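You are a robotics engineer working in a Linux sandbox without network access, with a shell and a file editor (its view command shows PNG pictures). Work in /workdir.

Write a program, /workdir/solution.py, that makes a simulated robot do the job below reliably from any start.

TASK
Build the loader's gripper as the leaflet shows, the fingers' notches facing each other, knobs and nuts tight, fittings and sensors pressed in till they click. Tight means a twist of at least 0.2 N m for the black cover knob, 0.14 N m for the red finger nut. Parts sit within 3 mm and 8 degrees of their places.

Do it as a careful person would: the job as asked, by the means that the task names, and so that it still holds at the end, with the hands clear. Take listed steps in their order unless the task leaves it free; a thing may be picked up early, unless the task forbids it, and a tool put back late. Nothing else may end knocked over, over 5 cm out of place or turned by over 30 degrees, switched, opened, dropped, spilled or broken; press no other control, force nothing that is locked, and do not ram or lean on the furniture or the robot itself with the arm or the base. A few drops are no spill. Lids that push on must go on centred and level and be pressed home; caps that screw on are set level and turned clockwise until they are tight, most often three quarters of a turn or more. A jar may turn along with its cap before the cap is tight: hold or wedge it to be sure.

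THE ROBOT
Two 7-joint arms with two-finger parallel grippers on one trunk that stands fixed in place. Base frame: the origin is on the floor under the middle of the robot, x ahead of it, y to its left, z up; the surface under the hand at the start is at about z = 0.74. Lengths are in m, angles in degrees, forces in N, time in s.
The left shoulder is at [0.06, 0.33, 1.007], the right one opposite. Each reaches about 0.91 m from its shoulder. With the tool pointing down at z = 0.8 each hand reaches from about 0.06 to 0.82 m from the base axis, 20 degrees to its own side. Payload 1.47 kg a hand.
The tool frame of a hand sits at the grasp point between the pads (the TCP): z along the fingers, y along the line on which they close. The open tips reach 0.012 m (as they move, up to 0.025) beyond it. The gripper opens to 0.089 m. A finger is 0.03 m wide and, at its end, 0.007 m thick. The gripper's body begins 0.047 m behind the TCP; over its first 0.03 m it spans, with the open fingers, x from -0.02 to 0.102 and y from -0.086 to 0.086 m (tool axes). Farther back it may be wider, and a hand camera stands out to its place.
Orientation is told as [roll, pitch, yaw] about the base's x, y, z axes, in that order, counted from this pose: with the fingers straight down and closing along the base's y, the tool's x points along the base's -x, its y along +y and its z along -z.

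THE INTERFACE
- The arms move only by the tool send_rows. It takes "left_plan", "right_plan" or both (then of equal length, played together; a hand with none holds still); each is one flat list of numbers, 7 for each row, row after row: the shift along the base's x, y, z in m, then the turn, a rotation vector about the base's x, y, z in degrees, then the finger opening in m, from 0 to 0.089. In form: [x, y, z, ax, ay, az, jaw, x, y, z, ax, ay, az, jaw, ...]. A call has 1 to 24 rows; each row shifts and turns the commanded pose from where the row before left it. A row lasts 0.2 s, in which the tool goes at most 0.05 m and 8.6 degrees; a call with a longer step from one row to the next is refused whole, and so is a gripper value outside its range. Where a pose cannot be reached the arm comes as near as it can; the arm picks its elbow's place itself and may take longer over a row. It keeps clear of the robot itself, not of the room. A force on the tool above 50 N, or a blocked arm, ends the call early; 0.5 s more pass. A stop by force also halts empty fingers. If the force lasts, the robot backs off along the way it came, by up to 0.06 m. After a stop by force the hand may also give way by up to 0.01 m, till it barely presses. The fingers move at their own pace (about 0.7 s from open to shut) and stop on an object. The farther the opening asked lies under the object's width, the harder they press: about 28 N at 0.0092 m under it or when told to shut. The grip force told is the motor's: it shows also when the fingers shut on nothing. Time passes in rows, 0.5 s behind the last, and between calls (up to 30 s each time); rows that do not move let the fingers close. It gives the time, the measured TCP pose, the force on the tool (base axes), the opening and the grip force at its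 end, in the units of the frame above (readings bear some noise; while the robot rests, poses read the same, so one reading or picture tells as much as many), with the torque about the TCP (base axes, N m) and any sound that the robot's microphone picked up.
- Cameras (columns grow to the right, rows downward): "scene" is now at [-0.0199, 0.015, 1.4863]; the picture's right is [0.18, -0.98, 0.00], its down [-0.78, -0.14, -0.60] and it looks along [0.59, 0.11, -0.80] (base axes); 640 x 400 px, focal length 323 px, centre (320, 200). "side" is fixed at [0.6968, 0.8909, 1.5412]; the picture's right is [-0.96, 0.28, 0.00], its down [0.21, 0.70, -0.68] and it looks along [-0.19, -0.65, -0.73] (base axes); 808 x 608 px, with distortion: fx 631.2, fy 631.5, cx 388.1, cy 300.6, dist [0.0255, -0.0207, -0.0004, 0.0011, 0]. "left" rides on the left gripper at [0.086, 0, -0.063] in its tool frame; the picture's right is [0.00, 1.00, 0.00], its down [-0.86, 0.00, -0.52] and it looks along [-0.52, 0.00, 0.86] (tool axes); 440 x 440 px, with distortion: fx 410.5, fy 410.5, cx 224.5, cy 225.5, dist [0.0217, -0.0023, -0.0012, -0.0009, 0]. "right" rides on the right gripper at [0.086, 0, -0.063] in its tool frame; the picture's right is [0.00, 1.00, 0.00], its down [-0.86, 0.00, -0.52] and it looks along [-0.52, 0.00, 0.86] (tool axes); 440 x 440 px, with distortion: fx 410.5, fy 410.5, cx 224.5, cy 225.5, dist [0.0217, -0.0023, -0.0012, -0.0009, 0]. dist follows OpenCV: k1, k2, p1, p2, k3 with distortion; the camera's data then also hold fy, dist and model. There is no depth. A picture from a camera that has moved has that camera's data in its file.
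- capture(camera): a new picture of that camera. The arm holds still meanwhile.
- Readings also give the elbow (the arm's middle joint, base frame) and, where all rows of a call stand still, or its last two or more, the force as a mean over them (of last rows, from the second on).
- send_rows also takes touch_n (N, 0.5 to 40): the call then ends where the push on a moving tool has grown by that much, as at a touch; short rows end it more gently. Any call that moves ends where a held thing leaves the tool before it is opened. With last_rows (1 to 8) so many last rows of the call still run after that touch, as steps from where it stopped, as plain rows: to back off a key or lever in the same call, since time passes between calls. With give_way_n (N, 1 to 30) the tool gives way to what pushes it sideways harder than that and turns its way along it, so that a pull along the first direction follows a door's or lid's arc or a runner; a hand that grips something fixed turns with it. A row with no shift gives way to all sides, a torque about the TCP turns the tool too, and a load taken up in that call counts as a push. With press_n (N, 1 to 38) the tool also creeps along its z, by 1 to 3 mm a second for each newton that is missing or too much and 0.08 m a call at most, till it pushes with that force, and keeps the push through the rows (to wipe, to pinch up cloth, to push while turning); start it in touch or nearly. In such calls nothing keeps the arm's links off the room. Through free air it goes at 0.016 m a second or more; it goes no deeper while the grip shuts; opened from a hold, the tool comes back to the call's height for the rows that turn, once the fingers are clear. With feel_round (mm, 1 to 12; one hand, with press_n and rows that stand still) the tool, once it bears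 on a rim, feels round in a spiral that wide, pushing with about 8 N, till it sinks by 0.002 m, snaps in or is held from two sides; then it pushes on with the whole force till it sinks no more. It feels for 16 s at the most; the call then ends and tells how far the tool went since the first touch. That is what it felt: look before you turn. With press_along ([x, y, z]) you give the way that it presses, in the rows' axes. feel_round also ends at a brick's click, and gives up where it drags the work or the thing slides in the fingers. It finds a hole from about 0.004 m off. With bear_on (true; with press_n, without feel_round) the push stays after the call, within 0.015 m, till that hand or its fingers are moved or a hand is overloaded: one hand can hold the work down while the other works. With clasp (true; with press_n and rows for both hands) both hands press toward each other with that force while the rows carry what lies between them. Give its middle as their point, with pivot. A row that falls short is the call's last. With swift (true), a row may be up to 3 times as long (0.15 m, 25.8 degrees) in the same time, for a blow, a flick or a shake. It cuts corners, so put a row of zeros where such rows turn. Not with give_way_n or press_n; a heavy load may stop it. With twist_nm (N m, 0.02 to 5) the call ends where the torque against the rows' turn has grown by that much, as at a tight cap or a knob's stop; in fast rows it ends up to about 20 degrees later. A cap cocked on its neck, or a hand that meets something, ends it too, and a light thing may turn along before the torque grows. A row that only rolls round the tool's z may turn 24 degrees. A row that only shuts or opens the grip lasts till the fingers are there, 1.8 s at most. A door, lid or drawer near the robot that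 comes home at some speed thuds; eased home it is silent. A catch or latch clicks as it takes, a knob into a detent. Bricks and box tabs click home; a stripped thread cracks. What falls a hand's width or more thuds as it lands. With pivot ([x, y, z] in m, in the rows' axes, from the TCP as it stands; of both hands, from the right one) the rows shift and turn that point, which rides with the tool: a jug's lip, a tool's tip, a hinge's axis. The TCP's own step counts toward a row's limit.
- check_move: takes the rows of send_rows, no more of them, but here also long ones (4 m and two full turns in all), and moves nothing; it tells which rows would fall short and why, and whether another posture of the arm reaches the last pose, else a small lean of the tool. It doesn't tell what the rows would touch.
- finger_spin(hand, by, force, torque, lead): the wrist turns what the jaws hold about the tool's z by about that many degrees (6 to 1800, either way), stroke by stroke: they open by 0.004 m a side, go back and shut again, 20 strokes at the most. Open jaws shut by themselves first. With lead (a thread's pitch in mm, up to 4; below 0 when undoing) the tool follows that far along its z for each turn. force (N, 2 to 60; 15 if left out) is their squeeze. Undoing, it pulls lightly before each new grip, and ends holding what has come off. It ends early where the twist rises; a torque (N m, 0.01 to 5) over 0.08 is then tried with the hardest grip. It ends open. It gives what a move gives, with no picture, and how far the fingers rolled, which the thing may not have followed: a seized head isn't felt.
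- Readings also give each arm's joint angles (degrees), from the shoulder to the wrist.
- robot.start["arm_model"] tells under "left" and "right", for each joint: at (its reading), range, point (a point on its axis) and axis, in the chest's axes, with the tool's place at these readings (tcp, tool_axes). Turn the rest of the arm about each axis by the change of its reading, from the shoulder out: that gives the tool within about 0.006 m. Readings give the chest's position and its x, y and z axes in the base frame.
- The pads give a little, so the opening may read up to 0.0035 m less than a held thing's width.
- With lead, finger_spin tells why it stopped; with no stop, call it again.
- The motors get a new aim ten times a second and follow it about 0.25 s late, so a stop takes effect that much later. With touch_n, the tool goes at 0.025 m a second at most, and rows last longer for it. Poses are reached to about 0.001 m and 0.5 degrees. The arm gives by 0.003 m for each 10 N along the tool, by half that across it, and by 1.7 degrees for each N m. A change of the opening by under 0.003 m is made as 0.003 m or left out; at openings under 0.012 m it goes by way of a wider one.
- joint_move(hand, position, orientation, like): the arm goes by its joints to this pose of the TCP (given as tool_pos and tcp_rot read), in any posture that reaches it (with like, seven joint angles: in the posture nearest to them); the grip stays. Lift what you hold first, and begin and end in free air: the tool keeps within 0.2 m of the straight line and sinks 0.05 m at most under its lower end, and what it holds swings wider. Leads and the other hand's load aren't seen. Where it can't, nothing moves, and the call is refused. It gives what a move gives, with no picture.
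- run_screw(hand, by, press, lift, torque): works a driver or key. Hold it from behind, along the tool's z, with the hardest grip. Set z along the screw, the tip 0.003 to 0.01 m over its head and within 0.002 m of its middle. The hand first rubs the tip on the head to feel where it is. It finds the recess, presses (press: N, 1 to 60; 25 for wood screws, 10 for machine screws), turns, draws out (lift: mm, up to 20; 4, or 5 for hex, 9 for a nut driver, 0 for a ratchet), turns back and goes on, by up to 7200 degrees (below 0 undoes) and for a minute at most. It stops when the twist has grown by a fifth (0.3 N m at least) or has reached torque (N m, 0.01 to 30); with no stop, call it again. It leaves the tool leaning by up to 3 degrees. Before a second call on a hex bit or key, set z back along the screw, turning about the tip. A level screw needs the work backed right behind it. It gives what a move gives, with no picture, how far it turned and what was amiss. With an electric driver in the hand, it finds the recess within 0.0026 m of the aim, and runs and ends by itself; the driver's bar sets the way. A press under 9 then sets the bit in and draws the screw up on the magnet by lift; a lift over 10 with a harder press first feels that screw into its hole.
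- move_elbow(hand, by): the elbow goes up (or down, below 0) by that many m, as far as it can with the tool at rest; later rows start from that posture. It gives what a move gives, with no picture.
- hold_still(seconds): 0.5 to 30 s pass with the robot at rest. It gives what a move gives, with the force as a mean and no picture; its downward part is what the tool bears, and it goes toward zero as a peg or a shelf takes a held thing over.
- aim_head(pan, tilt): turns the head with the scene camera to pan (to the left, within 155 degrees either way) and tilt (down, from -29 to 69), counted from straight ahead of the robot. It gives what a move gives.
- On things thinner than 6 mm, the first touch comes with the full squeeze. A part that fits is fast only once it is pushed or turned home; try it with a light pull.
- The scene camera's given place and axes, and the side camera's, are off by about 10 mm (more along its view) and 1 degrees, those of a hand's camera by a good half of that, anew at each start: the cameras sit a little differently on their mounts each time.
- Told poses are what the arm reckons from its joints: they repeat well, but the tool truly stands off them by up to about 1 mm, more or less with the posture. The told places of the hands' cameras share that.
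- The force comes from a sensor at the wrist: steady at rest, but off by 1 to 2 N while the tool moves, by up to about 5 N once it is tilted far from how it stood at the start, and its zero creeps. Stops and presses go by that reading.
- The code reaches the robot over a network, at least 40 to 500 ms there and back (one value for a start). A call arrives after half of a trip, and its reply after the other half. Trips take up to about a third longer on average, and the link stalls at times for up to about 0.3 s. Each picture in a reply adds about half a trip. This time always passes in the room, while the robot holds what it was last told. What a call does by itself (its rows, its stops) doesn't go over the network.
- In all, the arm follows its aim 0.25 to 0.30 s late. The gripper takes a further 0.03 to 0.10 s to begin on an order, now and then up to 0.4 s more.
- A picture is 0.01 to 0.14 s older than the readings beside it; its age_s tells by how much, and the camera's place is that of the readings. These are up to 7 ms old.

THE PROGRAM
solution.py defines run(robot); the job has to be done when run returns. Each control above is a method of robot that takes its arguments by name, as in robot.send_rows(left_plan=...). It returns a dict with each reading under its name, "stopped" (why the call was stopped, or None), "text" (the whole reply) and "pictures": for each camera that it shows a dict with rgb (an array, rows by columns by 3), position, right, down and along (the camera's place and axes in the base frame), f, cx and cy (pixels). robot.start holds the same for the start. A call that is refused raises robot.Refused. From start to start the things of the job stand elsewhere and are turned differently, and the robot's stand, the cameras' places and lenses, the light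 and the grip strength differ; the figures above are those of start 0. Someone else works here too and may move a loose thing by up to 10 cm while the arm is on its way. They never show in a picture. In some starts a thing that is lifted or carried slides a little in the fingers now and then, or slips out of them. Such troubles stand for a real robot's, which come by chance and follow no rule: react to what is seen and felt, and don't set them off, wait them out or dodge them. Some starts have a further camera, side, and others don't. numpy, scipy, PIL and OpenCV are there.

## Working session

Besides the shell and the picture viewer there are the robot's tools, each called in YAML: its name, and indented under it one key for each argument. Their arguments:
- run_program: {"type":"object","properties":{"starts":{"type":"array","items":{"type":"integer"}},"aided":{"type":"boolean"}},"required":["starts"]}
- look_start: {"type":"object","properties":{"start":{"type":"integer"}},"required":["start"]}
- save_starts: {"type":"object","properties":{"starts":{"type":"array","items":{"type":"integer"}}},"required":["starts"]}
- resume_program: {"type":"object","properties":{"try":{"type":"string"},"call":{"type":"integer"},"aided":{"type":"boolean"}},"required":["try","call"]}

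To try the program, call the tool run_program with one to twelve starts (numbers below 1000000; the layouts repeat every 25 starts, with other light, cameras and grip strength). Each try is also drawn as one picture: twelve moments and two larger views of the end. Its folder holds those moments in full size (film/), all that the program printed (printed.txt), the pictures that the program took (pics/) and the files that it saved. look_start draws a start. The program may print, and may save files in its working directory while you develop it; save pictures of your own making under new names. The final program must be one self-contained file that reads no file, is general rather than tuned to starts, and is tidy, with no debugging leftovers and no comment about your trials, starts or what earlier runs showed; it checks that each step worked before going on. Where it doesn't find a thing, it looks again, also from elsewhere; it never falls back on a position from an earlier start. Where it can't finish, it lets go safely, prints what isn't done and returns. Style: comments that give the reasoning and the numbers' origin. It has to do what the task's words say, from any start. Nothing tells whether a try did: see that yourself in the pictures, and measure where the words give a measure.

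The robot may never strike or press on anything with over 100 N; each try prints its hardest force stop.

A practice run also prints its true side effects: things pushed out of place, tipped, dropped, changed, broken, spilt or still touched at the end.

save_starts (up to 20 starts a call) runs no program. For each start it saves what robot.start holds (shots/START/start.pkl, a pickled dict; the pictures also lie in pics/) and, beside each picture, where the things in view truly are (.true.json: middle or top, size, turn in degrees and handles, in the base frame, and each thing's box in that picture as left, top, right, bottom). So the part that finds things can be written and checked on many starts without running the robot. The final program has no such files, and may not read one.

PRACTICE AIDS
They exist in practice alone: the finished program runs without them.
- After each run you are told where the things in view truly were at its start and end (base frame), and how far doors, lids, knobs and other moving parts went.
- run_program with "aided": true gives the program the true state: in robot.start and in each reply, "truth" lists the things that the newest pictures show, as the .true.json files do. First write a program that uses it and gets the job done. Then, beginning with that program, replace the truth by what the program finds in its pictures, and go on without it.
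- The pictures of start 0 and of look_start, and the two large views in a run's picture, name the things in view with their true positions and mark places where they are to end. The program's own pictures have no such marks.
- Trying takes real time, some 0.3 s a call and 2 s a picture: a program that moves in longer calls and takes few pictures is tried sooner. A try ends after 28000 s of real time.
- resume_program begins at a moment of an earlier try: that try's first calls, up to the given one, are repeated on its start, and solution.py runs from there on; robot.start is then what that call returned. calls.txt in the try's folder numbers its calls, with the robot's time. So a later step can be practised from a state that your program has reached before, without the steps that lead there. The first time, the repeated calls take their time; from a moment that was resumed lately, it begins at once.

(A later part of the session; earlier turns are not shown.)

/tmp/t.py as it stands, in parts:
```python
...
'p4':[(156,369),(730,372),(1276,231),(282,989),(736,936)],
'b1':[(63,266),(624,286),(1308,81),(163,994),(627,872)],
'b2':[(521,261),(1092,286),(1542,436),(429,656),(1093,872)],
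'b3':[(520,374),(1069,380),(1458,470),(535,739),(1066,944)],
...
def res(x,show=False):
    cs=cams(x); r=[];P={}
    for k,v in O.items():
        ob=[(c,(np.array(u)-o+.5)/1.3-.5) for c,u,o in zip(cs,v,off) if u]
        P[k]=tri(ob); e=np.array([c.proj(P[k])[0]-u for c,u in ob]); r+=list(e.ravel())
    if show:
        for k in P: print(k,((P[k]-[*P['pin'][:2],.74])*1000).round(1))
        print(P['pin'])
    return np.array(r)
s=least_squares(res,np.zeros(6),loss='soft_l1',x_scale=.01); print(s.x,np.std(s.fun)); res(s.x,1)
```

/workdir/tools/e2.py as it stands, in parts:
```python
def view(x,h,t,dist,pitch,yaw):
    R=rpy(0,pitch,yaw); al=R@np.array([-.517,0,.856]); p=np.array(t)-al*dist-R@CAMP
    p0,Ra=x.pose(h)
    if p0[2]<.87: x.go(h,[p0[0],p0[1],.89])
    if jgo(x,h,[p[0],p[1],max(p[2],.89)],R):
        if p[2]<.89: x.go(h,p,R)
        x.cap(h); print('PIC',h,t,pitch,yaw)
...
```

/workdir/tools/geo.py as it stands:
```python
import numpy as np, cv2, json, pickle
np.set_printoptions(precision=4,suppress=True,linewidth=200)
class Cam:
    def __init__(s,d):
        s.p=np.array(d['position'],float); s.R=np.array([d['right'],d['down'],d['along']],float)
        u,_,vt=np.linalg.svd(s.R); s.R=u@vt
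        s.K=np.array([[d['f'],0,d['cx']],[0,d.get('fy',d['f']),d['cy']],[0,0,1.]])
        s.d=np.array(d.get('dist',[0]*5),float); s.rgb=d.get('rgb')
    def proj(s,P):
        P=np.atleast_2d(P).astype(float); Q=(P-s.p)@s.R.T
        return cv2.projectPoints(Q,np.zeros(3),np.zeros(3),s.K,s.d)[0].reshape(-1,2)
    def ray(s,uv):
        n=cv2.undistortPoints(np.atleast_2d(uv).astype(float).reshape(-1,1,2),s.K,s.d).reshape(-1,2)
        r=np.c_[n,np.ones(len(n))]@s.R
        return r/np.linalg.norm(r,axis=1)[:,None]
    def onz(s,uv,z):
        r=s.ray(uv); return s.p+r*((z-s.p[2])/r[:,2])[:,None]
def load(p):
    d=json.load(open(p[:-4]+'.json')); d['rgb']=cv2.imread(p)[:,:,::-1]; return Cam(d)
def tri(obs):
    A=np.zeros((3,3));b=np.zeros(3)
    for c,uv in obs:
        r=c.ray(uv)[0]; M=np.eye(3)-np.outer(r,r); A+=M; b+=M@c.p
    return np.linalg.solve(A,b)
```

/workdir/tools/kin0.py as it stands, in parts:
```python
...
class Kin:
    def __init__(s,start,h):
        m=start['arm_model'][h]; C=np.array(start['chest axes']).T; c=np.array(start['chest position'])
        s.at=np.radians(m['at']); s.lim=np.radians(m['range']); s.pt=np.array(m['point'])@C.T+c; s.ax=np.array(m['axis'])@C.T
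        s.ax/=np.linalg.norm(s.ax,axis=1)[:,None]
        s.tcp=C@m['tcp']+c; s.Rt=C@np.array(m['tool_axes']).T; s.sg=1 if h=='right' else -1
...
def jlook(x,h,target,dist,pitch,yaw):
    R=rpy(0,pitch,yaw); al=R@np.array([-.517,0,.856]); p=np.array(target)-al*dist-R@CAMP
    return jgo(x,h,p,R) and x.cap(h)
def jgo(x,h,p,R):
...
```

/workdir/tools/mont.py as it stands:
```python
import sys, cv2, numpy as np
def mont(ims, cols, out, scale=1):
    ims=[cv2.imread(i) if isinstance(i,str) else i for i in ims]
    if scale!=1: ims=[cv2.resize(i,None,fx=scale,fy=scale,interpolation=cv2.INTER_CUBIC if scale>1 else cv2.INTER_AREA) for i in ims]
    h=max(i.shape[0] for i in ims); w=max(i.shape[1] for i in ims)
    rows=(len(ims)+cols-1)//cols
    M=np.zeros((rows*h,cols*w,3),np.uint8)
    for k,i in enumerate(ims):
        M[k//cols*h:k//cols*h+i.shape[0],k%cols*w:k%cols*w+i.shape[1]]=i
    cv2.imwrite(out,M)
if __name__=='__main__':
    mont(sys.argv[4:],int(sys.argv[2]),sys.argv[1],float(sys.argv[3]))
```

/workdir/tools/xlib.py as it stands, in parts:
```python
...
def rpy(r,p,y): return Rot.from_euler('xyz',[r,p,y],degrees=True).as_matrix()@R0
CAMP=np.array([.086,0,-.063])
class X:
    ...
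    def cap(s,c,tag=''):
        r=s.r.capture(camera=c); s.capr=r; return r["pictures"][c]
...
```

```bash
cd /workdir; sed -i "/^'pl3'/d; s/(1308,81)/(1328,65)/; s/(429,656)/(417,640)/" /tmp/t.py; sed -i "s/^    if show:/        if show and np.abs(e).max()>2: print(k,e.round(1).tolist())\n    if show:/" /tmp/t.py; python3 /tmp/t.py
```

```text
[ 0.0001  0.003  -0.023  -0.0055  0.0035 -0.0068] 1.6033479498679544
p3 [[1.2, 0.1], [-0.4, -0.6], [0.8, 1.3], [1.1, -0.2], [-2.6, -0.6]]
b1 [[-0.3, -3.3], [0.6, -2.3], [-9.6, 9.5], [-3.3, 0.4], [-0.5, -2.7]]
b2 [[-0.2, -3.3], [1.0, -1.6], [2.7, -0.2], [8.3, 10.7], [0.6, -3.0]]
b3 [[-1.5, -0.2], [1.6, -0.1], [-0.4, 2.1], [-0.3, -0.9], [-1.8, -1.0]]
m1 [[-1.2, 0.2], [-0.8, 0.6], [-0.9, 2.3], [-0.9, -2.6], [-0.8, 0.5]]
m2 [[-0.3, -0.3], [-0.2, 1.4], [-0.4, -2.0], [-0.8, 0.1]]
h1 [-53.6 -86.3  30.3]
h2 [-53.9 -28.1  30.7]
h3 [-53.9  27.4  30. ]
h4 [-54.2  85.2  29.7]
pin [ 0.   0.  59.3]
st1 [   0.7 -105.2   63.7]
st2 [ -0.  105.4  62.8]
p1 [-24.2 -75.   49. ]
p2 [-24.7  74.6  49.3]
p3 [24.9 76.2 47.9]
p4 [ 25.8 -75.2  48.3]
b1 [ -33.8 -122.7   48.5]
b2 [-34.7 122.2  48.3]
b3 [ 29.4 123.6  50. ]
b4 [  32.3 -122.4   48.7]
m1 [ -71.  -107.8   30.5]
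m2 [-71.9 106.   30. ]
pl1 [ -75.6 -144.9    5.5]
pl2 [-76.9 143.8   5.4]
s1 [ -66.2 -134.2    9.2]
s2 [-67.1 132.9   7.9]
[0.6218 0.1499 0.7993]
```

```bash
cd /workdir; sed -i "s/(1328,65)/None/; s/(417,640)/None/; s/(163,994)/None/; s/(1542,436)/None/; s/loss='soft_l1'/loss='cauchy'/" /tmp/t.py; python3 /tmp/t.py
```

```text
[ 0.      0.0029 -0.0322 -0.0066  0.0043 -0.005 ] 0.6916604274170843
p3 [[1.2, 0.1], [-0.4, -0.7], [0.7, 1.4], [1.1, -0.2], [-2.7, -0.6]]
b3 [[-1.5, -0.2], [1.6, -0.2], [-0.5, 2.2], [-0.3, -0.8], [-1.9, -1.1]]
m1 [[-1.4, 0.2], [-0.8, 0.6], [-1.0, 2.5], [-1.0, -2.6], [-0.7, 0.4]]
h1 [-55.3 -88.7  30.4]
h2 [-55.5 -28.8  30.9]
h3 [-55.4  28.3  30.2]
h4 [-55.7  87.8  30.1]
pin [ 0.   0.  60.4]
st1 [   0.5 -108.3   64.8]
st2 [  0.1 108.6  64.1]
p1 [-25.  -77.2  49.7]
p2 [-25.3  76.9  50.2]
p3 [25.7 78.4 48.8]
p4 [ 26.5 -77.4  49. ]
b1 [ -32.9 -126.5   49.5]
b2 [-33.5 125.9  49.5]
b3 [ 30.4 127.2  51. ]
b4 [  33.1 -126.1   49.4]
m1 [ -73.3 -110.9   30.6]
m2 [-73.9 109.3  30.3]
pl1 [ -78.  -148.9    4.9]
pl2 [-79.  148.3   5.1]
s1 [ -68.3 -138.     8.6]
s2 [-68.9 137.    7.7]
[0.6224 0.15   0.8004]
```

```bash
mkdir -p /workdir/src; cd /workdir; cat > src/10_base.py <<'E'
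import itertools

import cv2
import numpy as np
from scipy.spatial.transform import Rotation

MM = 0.001
UP = np.array([0.0, 0.0, 1.0])
DOWN_TOOL = np.diag([-1.0, 1.0, -1.0])  # tool axes at roll = pitch = yaw = 0
HANDS = ("left", "right")


# --------------------------------------------------------------------------
# Poses: 4 x 4 matrices, metres; angles in degrees
# --------------------------------------------------------------------------

def turn(vector):
    return Rotation.from_rotvec(vector, degrees=True).as_matrix()


def turn_vector(matrix):
    return Rotation.from_matrix(matrix).as_rotvec(degrees=True)


def pose(position=(0, 0, 0), axes=None):
    T = np.eye(4)
    T[:3, 3] = position
    if axes is not None:
        T[:3, :3] = axes
    return T


def flat_pose(x, y, z, yaw=0.0):
    return pose((x, y, z), turn((0, 0, yaw)))


def inverse(T):
    return pose(-T[:3, :3].T @ T[:3, 3], T[:3, :3].T)


def apply(T, points):
    return np.asarray(points, float) @ T[:3, :3].T + T[:3, 3]


def shifted(T, shift):
    return pose(T[:3, 3] + shift, T[:3, :3])


def nudged(T, six):
    """T shifted (mm) and turned (degrees) along its own axes."""
    return T @ pose(np.asarray(six[:3]) * MM, turn(six[3:]))


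def yaw_of(T):
    return np.degrees(np.arctan2(T[1, 0], T[0, 0]))


def wrap(angle, period=360.0):
    return (angle + period / 2) % period - period / 2


def unit(v):
    return v / np.linalg.norm(v, axis=-1, keepdims=True)


def apart(A, B):
    """Distance and angle between two poses."""
    return (np.linalg.norm(A[:3, 3] - B[:3, 3]),
            np.linalg.norm(turn_vector(A[:3, :3] @ B[:3, :3].T)))


def tool_axes(yaw, pitch=0.0, roll=0.0):
    """Pitch above 0 raises the camera's side of the hand."""
    return Rotation.from_euler("xyz", (roll, pitch, yaw), degrees=True).as_matrix() @ DOWN_TOOL
E
cat > src/20_shape.py <<'E'


# --------------------------------------------------------------------------
# Shapes: stacks of prisms and cylinders, given in mm
# --------------------------------------------------------------------------

def rect(x0, x1, y0, y1):
    return np.array([[x0, y0], [x1, y0], [x1, y1], [x0, y1]], float)


def square(side):
    return rect(-side / 2, side / 2, -side / 2, side / 2)


def polar(radii, angles):
    a = np.radians(angles)
    return np.c_[radii * np.cos(a), radii * np.sin(a)]


def in_polygon(corners, x, y):
    inside = np.zeros(x.shape, bool)
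    for (ax, ay), (bx, by) in zip(corners, np.roll(corners, -1, 0)):
        if ay != by:
            inside ^= ((ay > y) != (by > y)) & (x < ax + (y - ay) * (bx - ax) / (by - ay))
    return inside


class Shape:
    """A solid, and points along those of its edges that show in a picture.

    `show` names the edges to use: t(op), b(ottom) and s(ides).
    """

    def __init__(self, step=1.5):
        self.step = step
        self.solids = []
        self.points = np.zeros((0, 3))
        self.tangents = np.zeros((0, 3))
        self.limbs = []

    def count(self, length):
        return max(1, int(round(length / self.step)))

    def add_edge(self, points, tangents):
        self.points = np.r_[self.points, points * MM]
        self.tangents = np.r_[self.tangents, np.broadcast_to(tangents, points.shape)]

    def line(self, a, b):
        a, b = np.array(a, float), np.array(b, float)
        n = self.count(np.linalg.norm(b - a))
        self.add_edge(a + np.outer((np.arange(n) + 0.5) / n, b - a), unit(b - a))
        return self

    def ring(self, radius, z, at=(0, 0)):
        n = max(12, self.count(2 * np.pi * radius))
        spokes = polar(1.0, np.arange(n) * 360 / n)
        self.add_edge(np.c_[at + radius * spokes, np.full(n, z)],
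                      np.c_[-spokes[:, 1], spokes[:, 0], np.zeros(n)])
        return self

    def prism(self, corners, z0, z1, show="t", hole=False):
        self.solids.append((corners * MM, None, z0 * MM, z1 * MM, hole))
        for a, b in zip(corners, np.roll(corners, -1, 0)):
            for key, z in (("t", z1), ("b", z0)):
                if key in show:
                    self.line((*a, z), (*b, z))
            if "s" in show:
                self.line((*a, z0), (*a, z1))
        return self

    def cylinder(self, radius, z0, z1, show="t", hole=False, at=(0, 0)):
        centre = np.array(at, float) * MM
        self.solids.append((centre, radius * MM, z0 * MM, z1 * MM, hole))
        for key, z in (("t", z1), ("b", z0)):
            if key in show:
                self.ring(radius, z, at)
        if "s" in show:
            n = self.count(z1 - z0)
            self.limbs.append((centre, radius * MM, (z0 + (z1 - z0) * (np.arange(n) + 0.5) / n) * MM))
        return self

    def edges(self, eye):
        """Edge points and tangents; the outline of a cylinder depends on the eye."""
        points, tangents = [self.points], [self.tangents]
        for centre, radius, heights in self.limbs:
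            to_eye = eye[:2] - centre
            bearing = np.degrees(np.arctan2(to_eye[1], to_eye[0]))
            half = np.degrees(np.arccos(min(1.0, radius / np.linalg.norm(to_eye))))
            for xy in centre + polar(radius, [bearing - half, bearing + half]):
                points.append(np.c_[np.tile(xy, (len(heights), 1)), heights])
                tangents.append(np.tile(UP, (len(heights), 1)))
        return np.concatenate(points), np.concatenate(tangents)

    def contains(self, points):
        x, y, z = np.moveaxis(points, -1, 0)
        inside = np.zeros(x.shape, bool)
        for outline, radius, z0, z1, hole in self.solids:
            low, high = (outline.min(0), outline.max(0)) if radius is None else (outline - radius, outline + radius)
            hit = (z > z0) & (z < z1) & (x > low[0]) & (x < high[0]) & (y > low[1]) & (y < high[1])
            if radius is None:
                hit[hit] = in_polygon(outline, x[hit], y[hit])
            else:
                hit[hit] = np.hypot(x[hit] - outline[0], y[hit] - outline[1]) < radius
            inside = inside & ~hit if hole else inside | hit
        return inside
E
cat > src/30_view.py <<'E'


# --------------------------------------------------------------------------
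# Pictures, and fitting the edges of a shape to them
# --------------------------------------------------------------------------

class View:
    """A picture with its camera. `mount` corrects the camera's told pose."""

    def __init__(self, picture, mount=None):
        u, _, vt = np.linalg.svd(np.array([picture["right"], picture["down"], picture["along"]], float).T)
        self.told = pose(picture["position"], u @ vt)
        self.pose = self.told if mount is None else self.told @ mount
        self.focal = np.array([picture["f"], picture.get("fy", picture["f"])])
        self.centre = np.array([picture["cx"], picture["cy"]])
        self.dist = np.array(picture.get("dist", np.zeros(5)), float)
        self.rgb = np.ascontiguousarray(picture["rgb"])
        # The square root evens out contrast between dark and bright parts.
        self.tone = cv2.GaussianBlur(np.sqrt(self.rgb.astype(np.float32) * 255), (0, 0), 0.6)
        self.blocked = np.zeros(self.rgb.shape[:2], bool)  # pixels behind the hand's own fingers

    @property
    def eye(self):
        return self.pose[:3, 3]

    def project(self, points, camera=None):
        local = apply(inverse(self.pose if camera is None else camera), points)
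        xy = np.clip(local[..., :2] / np.maximum(local[..., 2:], 0.01), -1.5, 1.5)
        x, y = xy[..., 0], xy[..., 1]
        k1, k2, p1, p2, k3 = self.dist
        r2 = x * x + y * y
        gain = 1 + r2 * (k1 + r2 * (k2 + r2 * k3))
        bent = np.stack([x * gain + 2 * p1 * x * y + p2 * (r2 + 2 * x * x),
                         y * gain + 2 * p2 * x * y + p1 * (r2 + 2 * y * y)], -1)
        return bent * self.focal + self.centre

    def on_level(self, pixels, z):
        """Where the rays through these pixels meet the level z."""
        K = np.array([[self.focal[0], 0, self.centre[0]], [0, self.focal[1], self.centre[1]], [0, 0, 1]])
        xy = cv2.undistortPoints(np.asarray(pixels, float).reshape(-1, 1, 2), K, self.dist).reshape(-1, 2)
        rays = np.c_[xy, np.ones(len(xy))] @ self.pose[:3, :3].T
        return self.eye + rays * ((z - self.eye[2]) / np.minimum(rays[:, 2:], -0.01))

    def shows(self, pixels, border=3):
        height, width = self.blocked.shape
        u, v = np.moveaxis(np.round(pixels).astype(int), -1, 0)
        inside = (u >= border) & (u < width - border) & (v >= border) & (v < height - border)
        return inside & ~self.blocked[np.clip(v, 0, height - 1), np.clip(u, 0, width - 1)]

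    def sample(self, image, pixels):
        pixels = pixels.astype(np.float32)
        return cv2.remap(image, pixels[..., 0], pixels[..., 1], cv2.INTER_LINEAR, borderMode=cv2.BORDER_REPLICATE)


RAY_STEPS = np.r_[np.arange(0.7, 8, 0.8), np.arange(8, 70, 2.5)] * MM


def visible_edges(view, shape, T, others=()):
    """Edge points of the shape at pose T that the view shows, with their normals in the picture."""
    eye = apply(inverse(T), view.eye)
    points, tangents = shape.edges(eye)
    pixels = view.project(apply(T, points))
    along = view.project(apply(T, points + tangents * MM)) - pixels
    seen = view.shows(pixels) & (np.linalg.norm(along, axis=1) > 0.25)
    rays = points[seen, None] + unit(eye - points[seen])[:, None] * RAY_STEPS[:, None]
    hidden = shape.contains(rays).any(1)
    for other, other_pose in others:
        hidden |= other.contains(apply(inverse(other_pose) @ T, rays)).any(1)
    seen[seen] = ~hidden
    return seen, points[seen], pixels[seen], unit(along[seen][:, ::-1] * (1, -1))


def find_edges(view, pixels, normals, reach):
    """For each point, the offset along its normal to the likeliest edge, and a weight of 0 to 1."""
    if not len(pixels):
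        return np.zeros(0), np.zeros(0)
    offsets = np.arange(-np.ceil(reach) - 1.5, np.ceil(reach) + 2, 0.5)
    lines = pixels[:, None] + normals[:, None] * offsets[:, None]
    sideways = normals[:, None, ::-1] * (1, -1)
    profile = sum(view.sample(view.tone, lines + k * sideways) for k in (-1, 0, 1)) / 3
    slope = np.linalg.norm(profile[:, 2:] - profile[:, :-2], axis=2)
    offsets = offsets[1:-1]
    before, middle, after = slope[:, :-2], slope[:, 1:-1], slope[:, 2:]
    # Grain gives slopes of about 2, a faint edge 6 and a plain one over 20.
    strength = middle ** 2 / (middle ** 2 + 7.0 ** 2)
    merit = (middle >= before) * (middle > after) * strength * middle ** 0.3
    merit *= np.exp(-0.5 * (offsets[1:-1] / (0.7 * reach)) ** 2)
    rows, best = np.arange(len(pixels)), merit.argmax(1)
    a, b, c = before[rows, best], middle[rows, best], after[rows, best]
    found = offsets[1:-1][best] + 0.25 * np.clip((a - c) / np.minimum(a - 2 * b + c, -1e-6), -1, 1)
    clear = view.shows(pixels + normals * found[:, None])
    return found, strength[rows, best] * (merit[rows, best] > 0) * clear
E
cat > tools/dev.py <<'E'
import glob, json, sys, os, pickle, time
for _f in sorted(glob.glob('/workdir/src/*.py')): exec(compile(open(_f).read(),_f,'exec'),globals())
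sys.path.insert(0,'/workdir/tools')
from mont import mont
np.set_printoptions(precision=3,suppress=True,linewidth=200)
def loadpic(p):
    d=json.load(open(p[:-4]+'.json')); d['rgb']=cv2.imread(p)[:,:,::-1].copy(); return d
def draw(view,items,k=2,crop=None):
    im=cv2.resize(view.rgb[:,:,::-1],None,fx=k,fy=k,interpolation=cv2.INTER_CUBIC); al=[]
    for shape,T,*o in items:
        px=visible_edges(view,shape,T,*o)[2]; al.append(px)
        for u in px: cv2.circle(im,tuple(np.round(((u+.5)*k-.5)*8).astype(int)),6,(255,0,255),-1,cv2.LINE_AA,3)
    if crop:
        c=((np.concatenate(al).min(0)+np.concatenate(al).max(0))/2*k).astype(int)
        im=cv2.getRectSubPix(im,(crop,crop),(float(c[0]),float(c[1])))
    return im
def measure(views,make,dims,T,free=(0,1,5),fixed=(),mount=None,reaches=(8,6,4,3,2,1.5,1.5,1.5),intr=False,others=(),quiet=False):
    """joint fit of dims, pose and (optionally) the mount"""
    names=[k for k in dims if k not in fixed]; dims=dict(dims); counts=[]; oc=Shape.count
    def build(d,rec):
        it=iter(counts)
        if rec: counts.clear()
        def cnt(self,l):
            if rec: counts.append(oc(self,l)); return counts[-1]
            return next(it)
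        Shape.count=cnt; s=make(type('D',(),d)); Shape.count=oc; return s
    for reach in reaches:
        s0=build(dims,1); ds=[build({**dims,k:dims[k]+.01},0) for k in names]; Js=[];rs=[];ws=[]
        for v in views:
            if mount is not None: v.pose=v.told@mount
            seen,P,px,n=visible_edges(v,s0,T,others); off,w=find_edges(v,px,n,reach); eye=apply(inverse(T),v.eye); cols=[]
            for s in ds: cols.append(v.project(apply(T,s.edges(eye)[0][seen])))
            for i in free: cols.append(v.project(apply(nudged(T,np.eye(6)[i]*.01),P)))
            if mount is not None:
                for i in range(6): cols.append(v.project(apply(T,P),nudged(v.pose,np.eye(6)[i]*.01)))
                if intr: cols.append(px+(px-v.centre)*1e-4)
            Js.append(np.array([((c-px)*n).sum(1)*100 for c in cols]).T); rs.append(off); ws.append(w)
        J=np.concatenate(Js);r=np.concatenate(rs);w0=np.concatenate(ws); x=np.zeros(J.shape[1])
        for it in range(8):
            w=w0/(1+((r-J@x)/(reach*.3))**2); x=np.linalg.solve(J.T@(J*w[:,None])+.3*np.eye(len(x)),J.T@(w*r))
        for k,d in zip(names,x): dims[k]+=d
        six=np.zeros(6); six[list(free)]=x[len(names):len(names)+len(free)]; T=nudged(T,six)
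        if mount is not None:
            mount=nudged(mount,x[len(names)+len(free):][:6])
            if intr:
                for v in views: v.focal=v.focal*(1+x[-1]*.01)
    if not quiet:
        print({k:round(float(v),2) for k,v in dims.items()}); print('pose',T[:3,3]*1000,round(yaw_of(T),2),'rms',np.sqrt((w*(r-J@x)**2).sum()/w.sum()).round(2))
        if mount is not None: print('mount',mount[:3,3]*1000,turn_vector(mount[:3,:3]),views[0].focal)
    return dims,T,mount,build(dims,1)
def fingers_open(v):
    m=np.zeros((440,440),np.uint8); cv2.fillPoly(m,[np.array([[0,295],[45,295],[75,380],[60,440],[0,440]]),np.array([[440,295],[400,295],[368,380],[385,440],[440,440]])],1); v.blocked=m>0; return v
E
cat > /tmp/t.py <<'E'
exec(open('/workdir/tools/dev.py').read())
F=['runs/004_start0/pics/%03d_left.png'%n for n in (33,36,38,41,43,46,48,50,53)]+sorted(glob.glob('runs/005_start0/pics/*_left.png'))[1:11]
V=[fingers_open(View(loadpic(f))) for f in F]
def make(d):
    s=Shape(3)
    s.prism(rect(d.px0,d.px1,-d.py,d.py),0,d.pz)
    s.prism(rect(d.mx,-d.bx,-d.my,d.my),d.pz,d.mz)
    s.prism(rect(-d.bx,d.bx,-d.by,d.by),d.pz,d.bz)
    s.prism(rect(-d.kx,d.kx,-d.ky,d.ky),d.kz,d.bz+.01,'tb',hole=True)
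    s.step=1.5
    for g in(-1,1):
        s.cylinder(d.r1,10,d.mz+.01,hole=True,at=(d.hx,g*d.h1)); s.cylinder(d.r2,10,d.mz+.01,hole=True,at=(d.hx,g*d.h2))
        s.cylinder(d.sr,d.bz,d.sz-3,'s',at=(0,g*d.sy)); s.ring(d.st,d.sz,(0,g*d.sy))
        for x in (d.cx0,d.cx1): s.cylinder(d.cr,d.pz,d.cz,at=(x,g*d.cy))
    s.cylinder(d.nr,d.kz,d.nz-2,'s'); s.ring(d.nt,d.nz)
    return s
D=dict(px0=-70.3,px1=40,py=133,pz=6,mx=-66,my=98.5,mz=28,bx=29,by=113,bz=45,kx=23,ky=69.5,kz=33,r1=4.7,r2=6.2,hx=-49.6,h1=25.5,h2=79,sr=3.9,sz=59,st=2.5,sy=97,cx0=-61.5,cx1=31,cy=123,cr=4.5,cz=8,nr=3.9,nz=55,nt=2.6)
T=flat_pose(.6165,.150,.74,0)
D,T,M,s=measure(V,make,D,T,fixed=D,mount=pose((0,.003,0),turn((-.3,.2,-.3))),reaches=(15,15,12,12,10,8,8,6,6))
D,T,M,s=measure(V,make,D,T,mount=M,reaches=(6,6,5,4,4,3,3,2,2,1.5,1.5))
mont([draw(V[i],[(s,T)],1.4) for i in (0,4,5,8,11,16)],3,'v/a.png')
pickle.dump((D,T,M),open('/tmp/body.pkl','wb'))
D,T,M,s=measure(V,make,D,T,mount=M,reaches=(2,2,1.5,1.5),intr=True)
E
python3 /tmp/t.py
```

```text
{'px0': -70.3, 'px1': 40.0, 'py': 133.0, 'pz': 6.0, 'mx': -66.0, 'my': 98.5, 'mz': 28.0, 'bx': 29.0, 'by': 113.0, 'bz': 45.0, 'kx': 23.0, 'ky': 69.5, 'kz': 33.0, 'r1': 4.7, 'r2': 6.2, 'hx': -49.6, 'h1': 25.5, 'h2': 79.0, 'sr': 3.9, 'sz': 59.0, 'st': 2.5, 'sy': 97.0, 'cx0': -61.5, 'cx1': 31.0, 'cy': 123.0, 'cr': 4.5, 'cz': 8.0, 'nr': 3.9, 'nz': 55.0, 'nt': 2.6}
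pose [619.981 149.77  740.   ] 0.0 rms 0.92
mount [-0.494  1.837  2.974] [-0.299  0.36  -0.107] [410.5 410.5]
{'px0': -71.43, 'px1': 41.34, 'py': 134.46, 'pz': 7.0, 'mx': -66.85, 'my': 99.93, 'mz': 29.38, 'bx': 29.81, 'by': 114.71, 'bz': 47.09, 'kx': 23.66, 'ky': 70.14, 'kz': 35.68, 'r1': 5.07, 'r2': 6.29, 'hx': -49.89, 'h1': 25.99, 'h2': 79.96, 'sr': 3.92, 'sz': 62.61, 'st': 2.96, 'sy': 97.89, 'cx0': -61.93, 'cx1': 32.14, 'cy': 124.96, 'cr': 5.12, 'cz': 9.1, 'nr': 4.06, 'nz': 57.62, 'nt': 3.03}
pose [620.021 149.728 740.   ] 0.02 rms 0.27
mount [-0.256  1.916 -2.191] [-0.411  0.312 -0.148] [410.5 410.5]
{'px0': -71.42, 'px1': 41.33, 'py': 134.45, 'pz': 6.99, 'mx': -66.84, 'my': 99.92, 'mz': 29.37, 'bx': 29.81, 'by': 114.7, 'bz': 47.09, 'kx': 23.66, 'ky': 70.13, 'kz': 35.66, 'r1': 5.07, 'r2': 6.29, 'hx': -49.88, 'h1': 25.99, 'h2': 79.95, 'sr': 3.93, 'sz': 62.61, 'st': 2.96, 'sy': 97.88, 'cx0': -61.92, 'cx1': 32.13, 'cy': 124.95, 'cr': 5.12, 'cz': 9.09, 'nr': 4.05, 'nz': 57.62, 'nt': 3.03}
pose [620.02  149.726 740.   ] 0.02 rms 0.27
mount [-0.252  1.917 -2.267] [-0.411  0.311 -0.148] [410.695 410.695]
```

View /workdir/v/a.png

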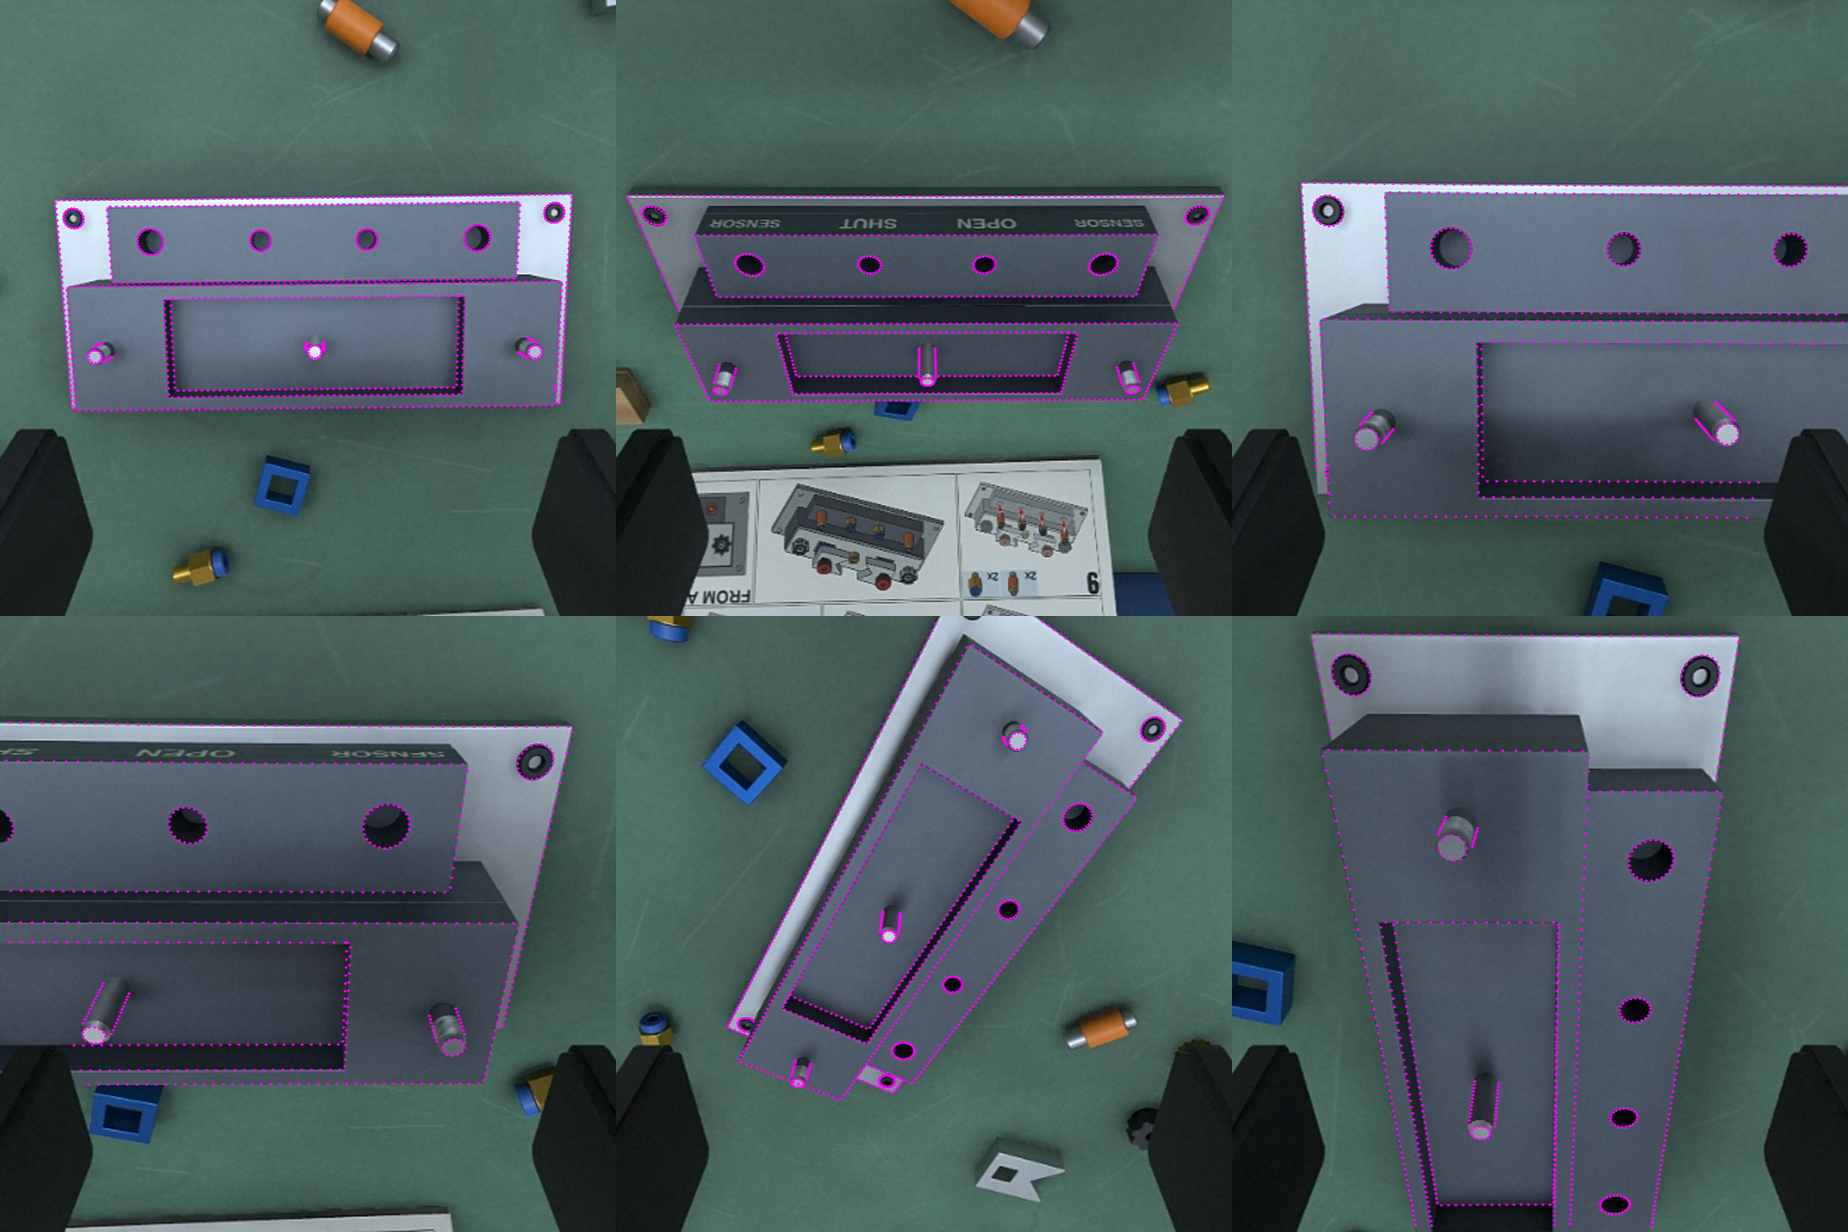

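```bash
cd /workdir; cat > /tmp/t.py <<'E'
exec(open('/workdir/tools/dev.py').read())
_,_,M=pickle.load(open('/tmp/body.pkl','rb'))
F=sorted(glob.glob('runs/005_start0/pics/*_left.png'))[1:]+sorted(glob.glob('runs/005_start0/pics/*_right.png'))[1:]
def VV(*r): return [fingers_open(View(loadpic(F[i]),M)) for i in r]
out=[]
def go(name,V,make,D,T,fixed=(),free=(0,1,5),show=(0,1),k=2,R=(8,6,4,3,3,2,2,1.5,1.5),**kw):
    print(name)
    D,T,_,s=measure(V,make,D,T,fixed=D,free=free,reaches=(10,8,6,5),quiet=True,**kw)
    D,T,_,s=measure(V,make,D,T,fixed=fixed,free=free,reaches=R[2:],**kw)
    for i in show: out.append(draw(V[i],[(s,T)],k,460))
    return D,T
def rack(d):
    s=Shape(1.5)
    s.prism(rect(d.x0,d.x1,d.y0,d.y1),0,d.z)
    s.prism(rect(d.x2,d.x0,d.y2,d.y1),0,d.zb)
    s.prism(rect(d.c0,d.c1,-d.cy,d.cy),d.z,d.cz)
    s.prism(square(d.q),d.cz,d.qz,'ts')
    s.cylinder(d.r,d.qz,d.sz-2,'s'); s.ring(d.t,d.sz)
    return s
go('rack',VV(10,11,12,13),rack,dict(x0=-14,x1=13,y0=-23,y1=23,z=11,x2=-89,y2=12.5,zb=11,c0=-11,c1=11,cy=11,cz=17,q=14,qz=42,r=3,t=2,sz=55),flat_pose(.422+.038*np.cos(.244),.56+.038*np.sin(.244),.74,14),show=(0,1,2,3),k=1.5)
def finger(d):
    s=Shape(1.5)
    s.prism(np.array([[d.b,-d.w],[d.b,d.w],[d.t,d.w],[d.t,d.u],[d.n,0],[d.t,-d.u],[d.t,-d.w]]),0,d.z)
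    s.prism(square(d.h),-1,d.z+.01,hole=True); return s
go('finger',VV(19,20,21,22,23),finger,dict(b=14,w=20,t=-38,u=19,n=-20,z=14,h=15),flat_pose(.432+.012*.99,.309+.012*.14,.74,8),fixed=['u'],show=(0,1))
def cover(d):
    s=Shape(2.5); s.prism(rect(-d.l,d.l,-d.w,d.w),14,d.z)
    for g in (-1,1):
        s.prism(rect(g*d.a,g*d.b,-d.c,d.c),0,d.z+.01,hole=True); s.cylinder(d.r,0,d.z+.01,hole=True,at=(g*d.s,0))
    s.cylinder(d.m,0,d.z+.01,hole=True); return s
go('cover',VV(29,30,31,32),cover,dict(l=113,w=29,z=20,a=38,b=68,c=12,r=4.6,s=98,m=9),flat_pose(.666,.477,.74,-81),show=(0,3),k=1.05)
def riser(d): return Shape(1.5).prism(square(d.a),0,d.z,'ts').prism(square(d.h),-1,d.z+.01,hole=True)
go('riser',VV(34,36,38),riser,dict(a=26,z=12,h=15),flat_pose(.708,.131,.74,164),show=(0,),k=4)
def pinion(d):
    s=Shape(1.); a=np.repeat(np.arange(14)*360/14,4)+np.tile([-d.a0,-d.a1,d.a1,d.a0],14)
    s.prism(polar(np.tile([d.r0,d.r1,d.r1,d.r0],14),a),0,d.z)
    s.cylinder(d.r,d.z,d.h,'tsb'); s.cylinder(d.b,-1,d.h+.01,hole=True); return s
go('pinion',VV(14,15,16,17,18),pinion,dict(a0=8,a1=3,r0=9,r1=11,z=11,r=8,h=28,b=4.5),flat_pose(.397,.164,.74,-151),show=(0,2),k=4)
def knob(d):
    s=Shape(1.); a=np.repeat(np.arange(8)*45,4)+np.tile([-d.a0,-d.a1,d.a1,d.a0],8)
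    s.prism(polar(np.tile([d.r0,d.r1,d.r1,d.r0],8),a),d.z,d.h)
    s.cylinder(d.r,0,d.z,'sb'); s.cylinder(d.b,-1,d.h+.01,hole=True); return s
go('knob',VV(14,15,16,17,18),knob,dict(a0=14,a1=4,r0=11,r1=14,z=5,r=9,h=16,b=4.3),flat_pose(.383,.226,.74,-36),fixed=['z'],show=(0,3),k=4)
def sensor(d):
    s=Shape(1.); s.cylinder(d.r0,-d.l0+1,0,'s'); s.ring(d.t0,-d.l0); s.cylinder(d.r,0,d.l,'tsb'); s.cylinder(d.r1,d.l,d.l1,'st'); return s
def lying(x,y,z,yaw,back): return flat_pose(x,y,z,yaw)@pose((-back*MM,0,0),turn((0,90,0)))
go('sensor',VV(24,25,26,27,28),sensor,dict(r0=6,l0=12,t0=5,r=8.5,l=24,r1=5.5,l1=31),lying(.467,.173,.7485,57+180,9.5),free=(0,1,2,3),show=(0,3),k=3)
def fitting(d):
    s=Shape(1.); s.cylinder(d.r0,-d.l0+1,0,'s'); s.ring(d.t0,-d.l0); s.prism(polar(d.r,np.arange(6)*60+30),0,d.l,'tsb'); s.cylinder(d.r1,d.l,d.l1,'st'); return s
go('fitting',VV(33,35,37),fitting,dict(r0=4.7,l0=12,t0=3.7,r=9.3,l=13,r1=6.8,l1=19),lying(.695,.313,.748,27+180,3.5),free=(0,1,2,3),show=(0,1),k=4)
mont(out,4,'v/a.png')
E
python3 /tmp/t.py
```

```text
rack
{'x0': -13.61, 'x1': 13.51, 'y0': -22.63, 'y1': 22.66, 'z': 10.58, 'x2': -87.71, 'y2': 12.35, 'zb': 10.79, 'c0': -10.7, 'c1': 10.64, 'cy': 11.08, 'cz': 18.86, 'q': 13.54, 'qz': 43.84, 'r': 2.95, 't': 1.98, 'sz': 54.3}
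pose [457.602 569.068 740.   ] 14.17 rms 0.27
finger
{'b': 13.69, 'w': 19.76, 't': -38.7, 'u': 19.0, 'n': -19.75, 'z': 13.43, 'h': 15.06}
pose [444.343 310.405 740.   ] 8.34 rms 0.27
cover
{'l': 113.0, 'w': 29.12, 'z': 19.4, 'a': 37.58, 'b': 68.31, 'c': 11.74, 'r': 4.39, 's': 97.9, 'm': 8.97}
pose [666.574 476.501 740.   ] -80.88 rms 0.18
riser
{'a': 25.25, 'z': 10.91, 'h': 15.48}
pose [708.106 130.324 740.   ] 164.1 rms 0.28
pinion
{'a0': 18.01, 'a1': 3.76, 'r0': 8.21, 'r1': 11.6, 'z': 10.68, 'r': 8.39, 'h': 26.99, 'b': 4.29}
pose [396.9   163.328 740.   ] -147.7 rms 0.41
knob
{'a0': 17.08, 'a1': 5.75, 'r0': 12.08, 'r1': 15.0, 'z': 5.0, 'r': 10.41, 'h': 15.0, 'b': 4.21}
pose [382.95  225.483 740.   ] -30.47 rms 0.35
sensor
{'r0': 6.02, 'l0': 12.2, 't0': 4.94, 'r': 8.5, 'l': 23.82, 'r1': 5.54, 'l1': 30.13}
pose [472.632 180.967 748.   ] -123.0 rms 0.41
fitting
{'r0': 5.07, 'l0': 10.98, 't0': 4.96, 'r': 8.98, 'l': 12.26, 'r1': 7.44, 'l1': 17.64}
pose [699.872 313.417 748.384] -153.0 rms 0.42
```

View /workdir/v/a.png

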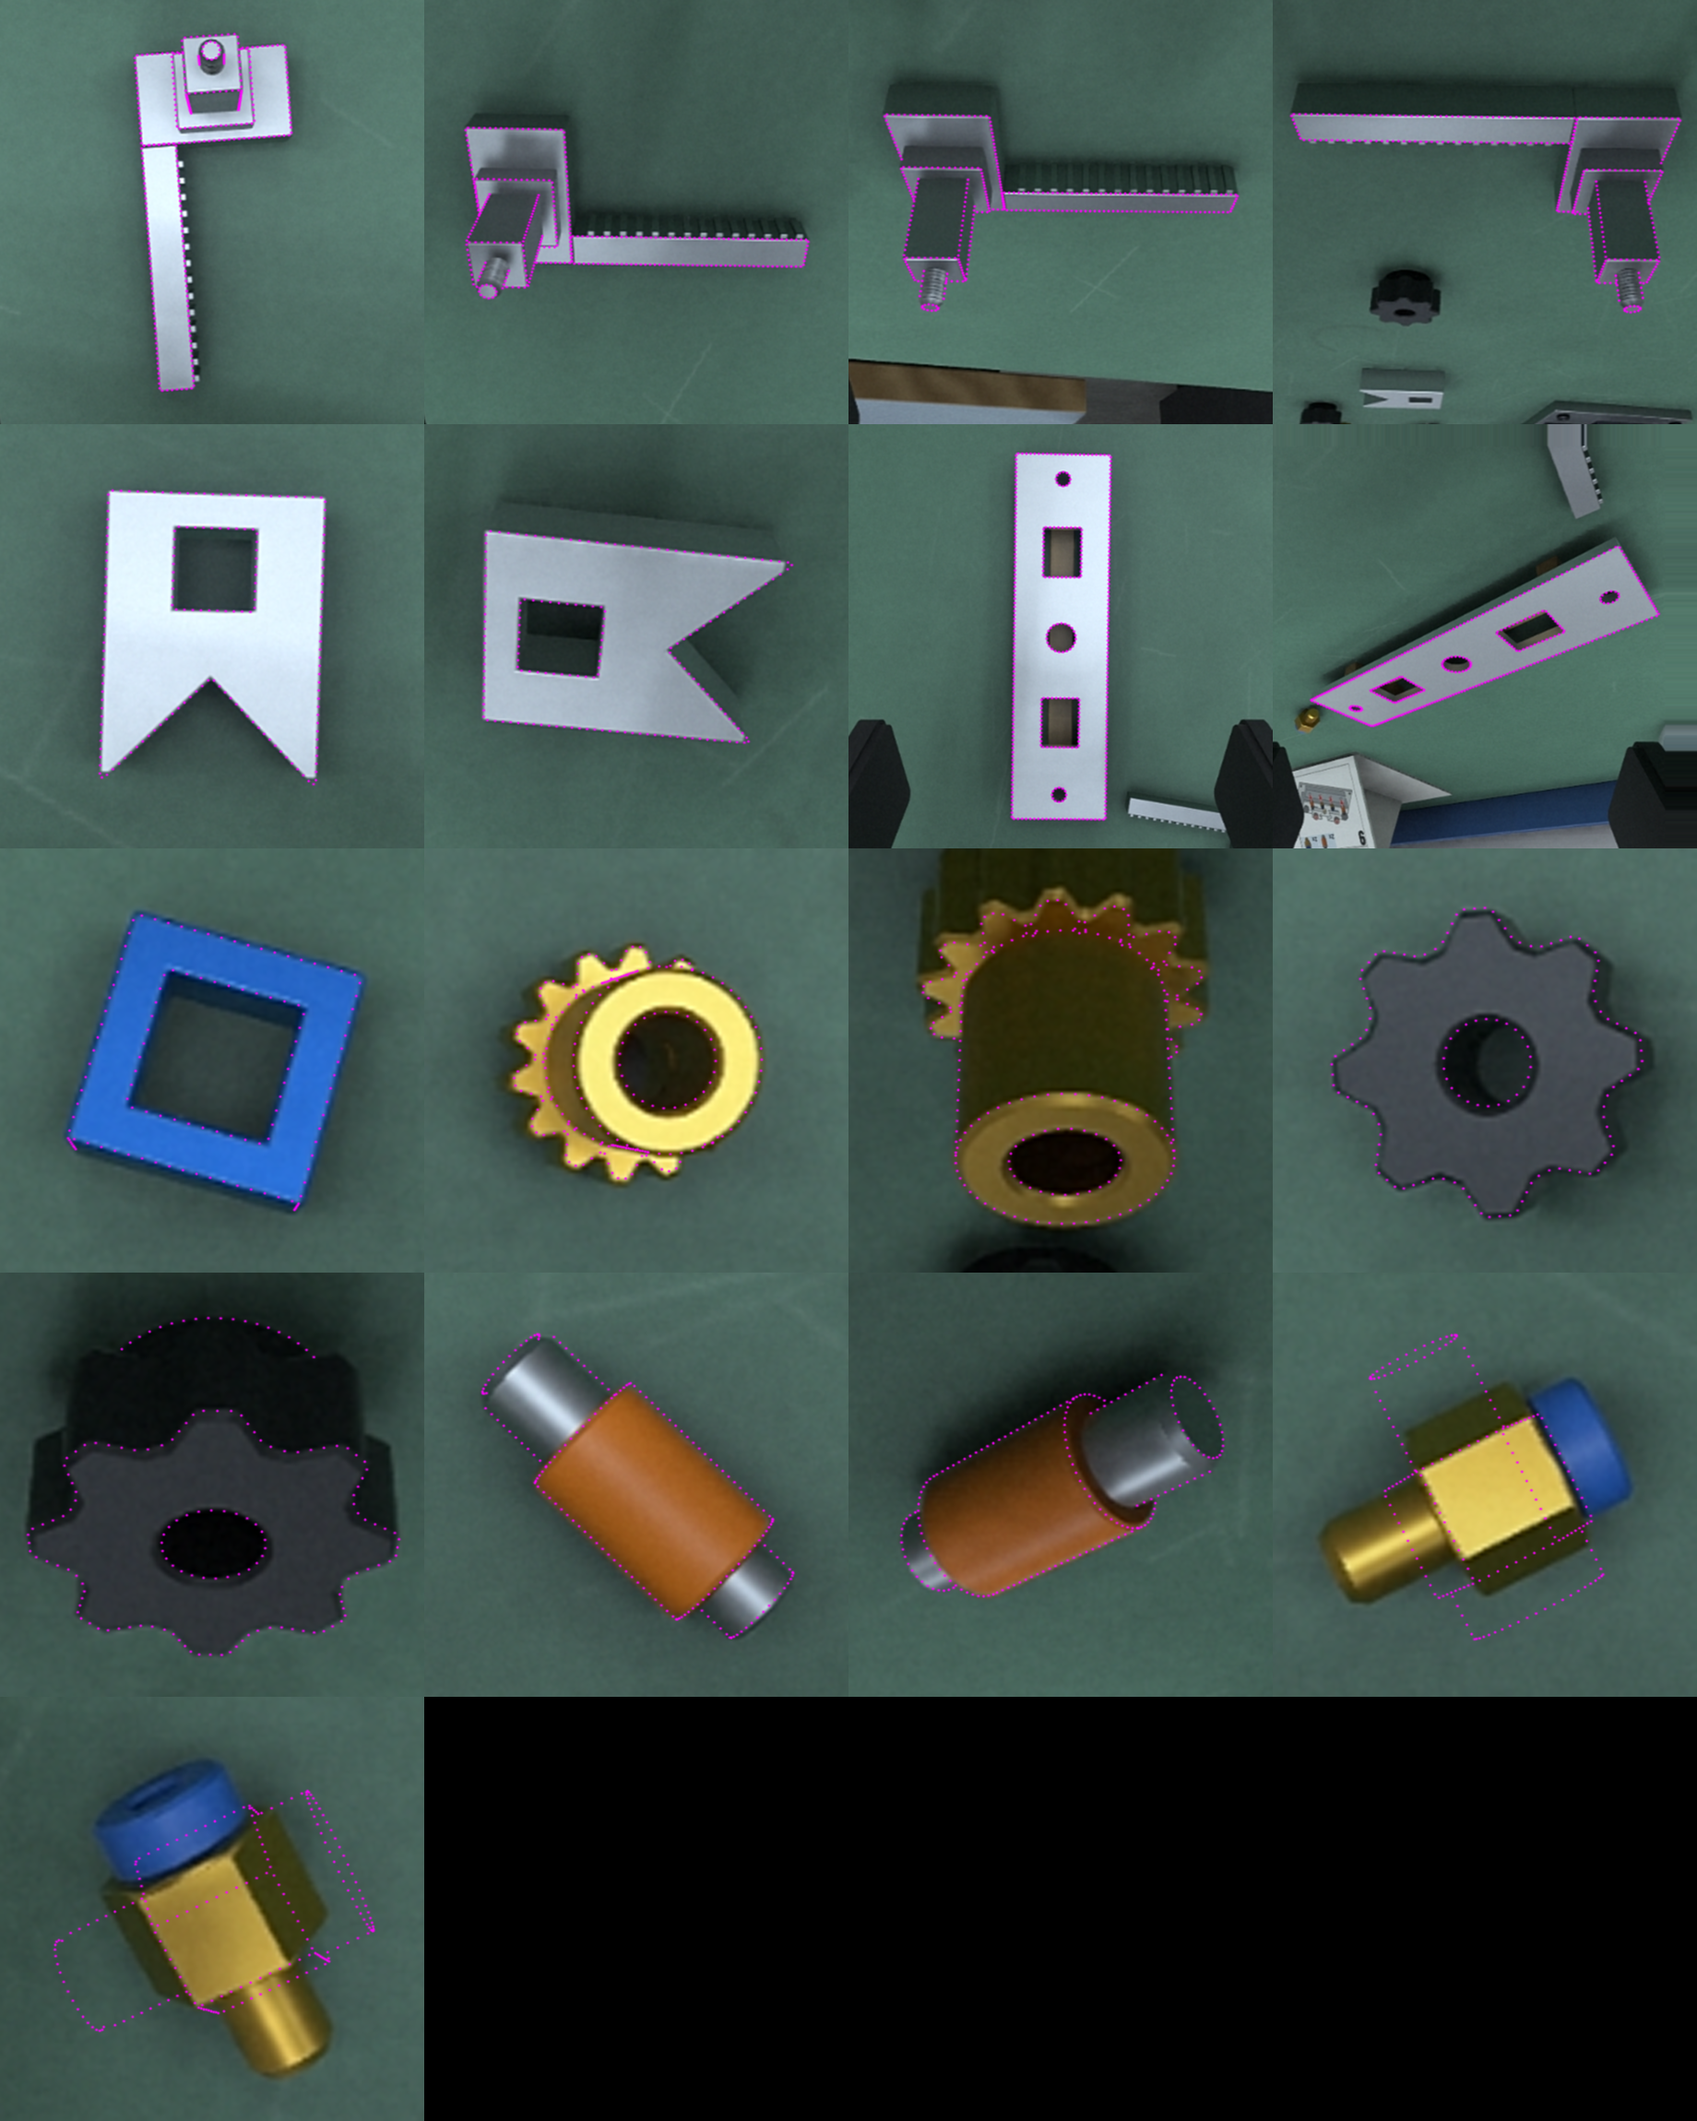

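```bash
cd /workdir; sed -i "s/^np.set_printoptions/_log=open('log.txt','w')\ndef print(*a): _log.write(' '.join(map(str,a))+'\\\\n'); _log.flush()\nnp.set_printoptions/" tools/xlib.py; cat > tools/e3.py <<'E'
def run(robot):
    x=X(robot)
    jgo(x,'left',[.4,.45,1.0],rpy(0,0,180))
    for p,y,d in((20,200,.3),(0,140,.22),(0,-90,.3),(0,-150,.2)):
        jlook(x,'right',[.6,.13,.77],d,p,y)
    jgo(x,'right',[.45,-.05,.95],rpy(0,0,180))
    R=rpy(0,59,90); al=R@np.array([-.517,0,.856]); print(al)
    R=rpy(0,-59,-90); al=R@np.array([-.517,0,.856]); print(al)
    jgo(x,'left',np.array([.45,-.05,1.04])-al*.36-R@CAMP,R)
    for yaw in (180,90):
        for j in (.089,.05,.025,0):
            x.go('right',[.45,-.05,.95],rpy(0,0,yaw),jaw=j); x.go('right'); x.go('right');print(x.last['right_gripper_width'],x.last['right_tool_pos'],x.last['right_tcp_rot'])
            x.cap('left')
            if yaw==180: x.cap('right')
    print(x.last['text'])
E
cat tools/xlib.py tools/kin0.py tools/e3.py > solution.py
```

```text
(no output)
```

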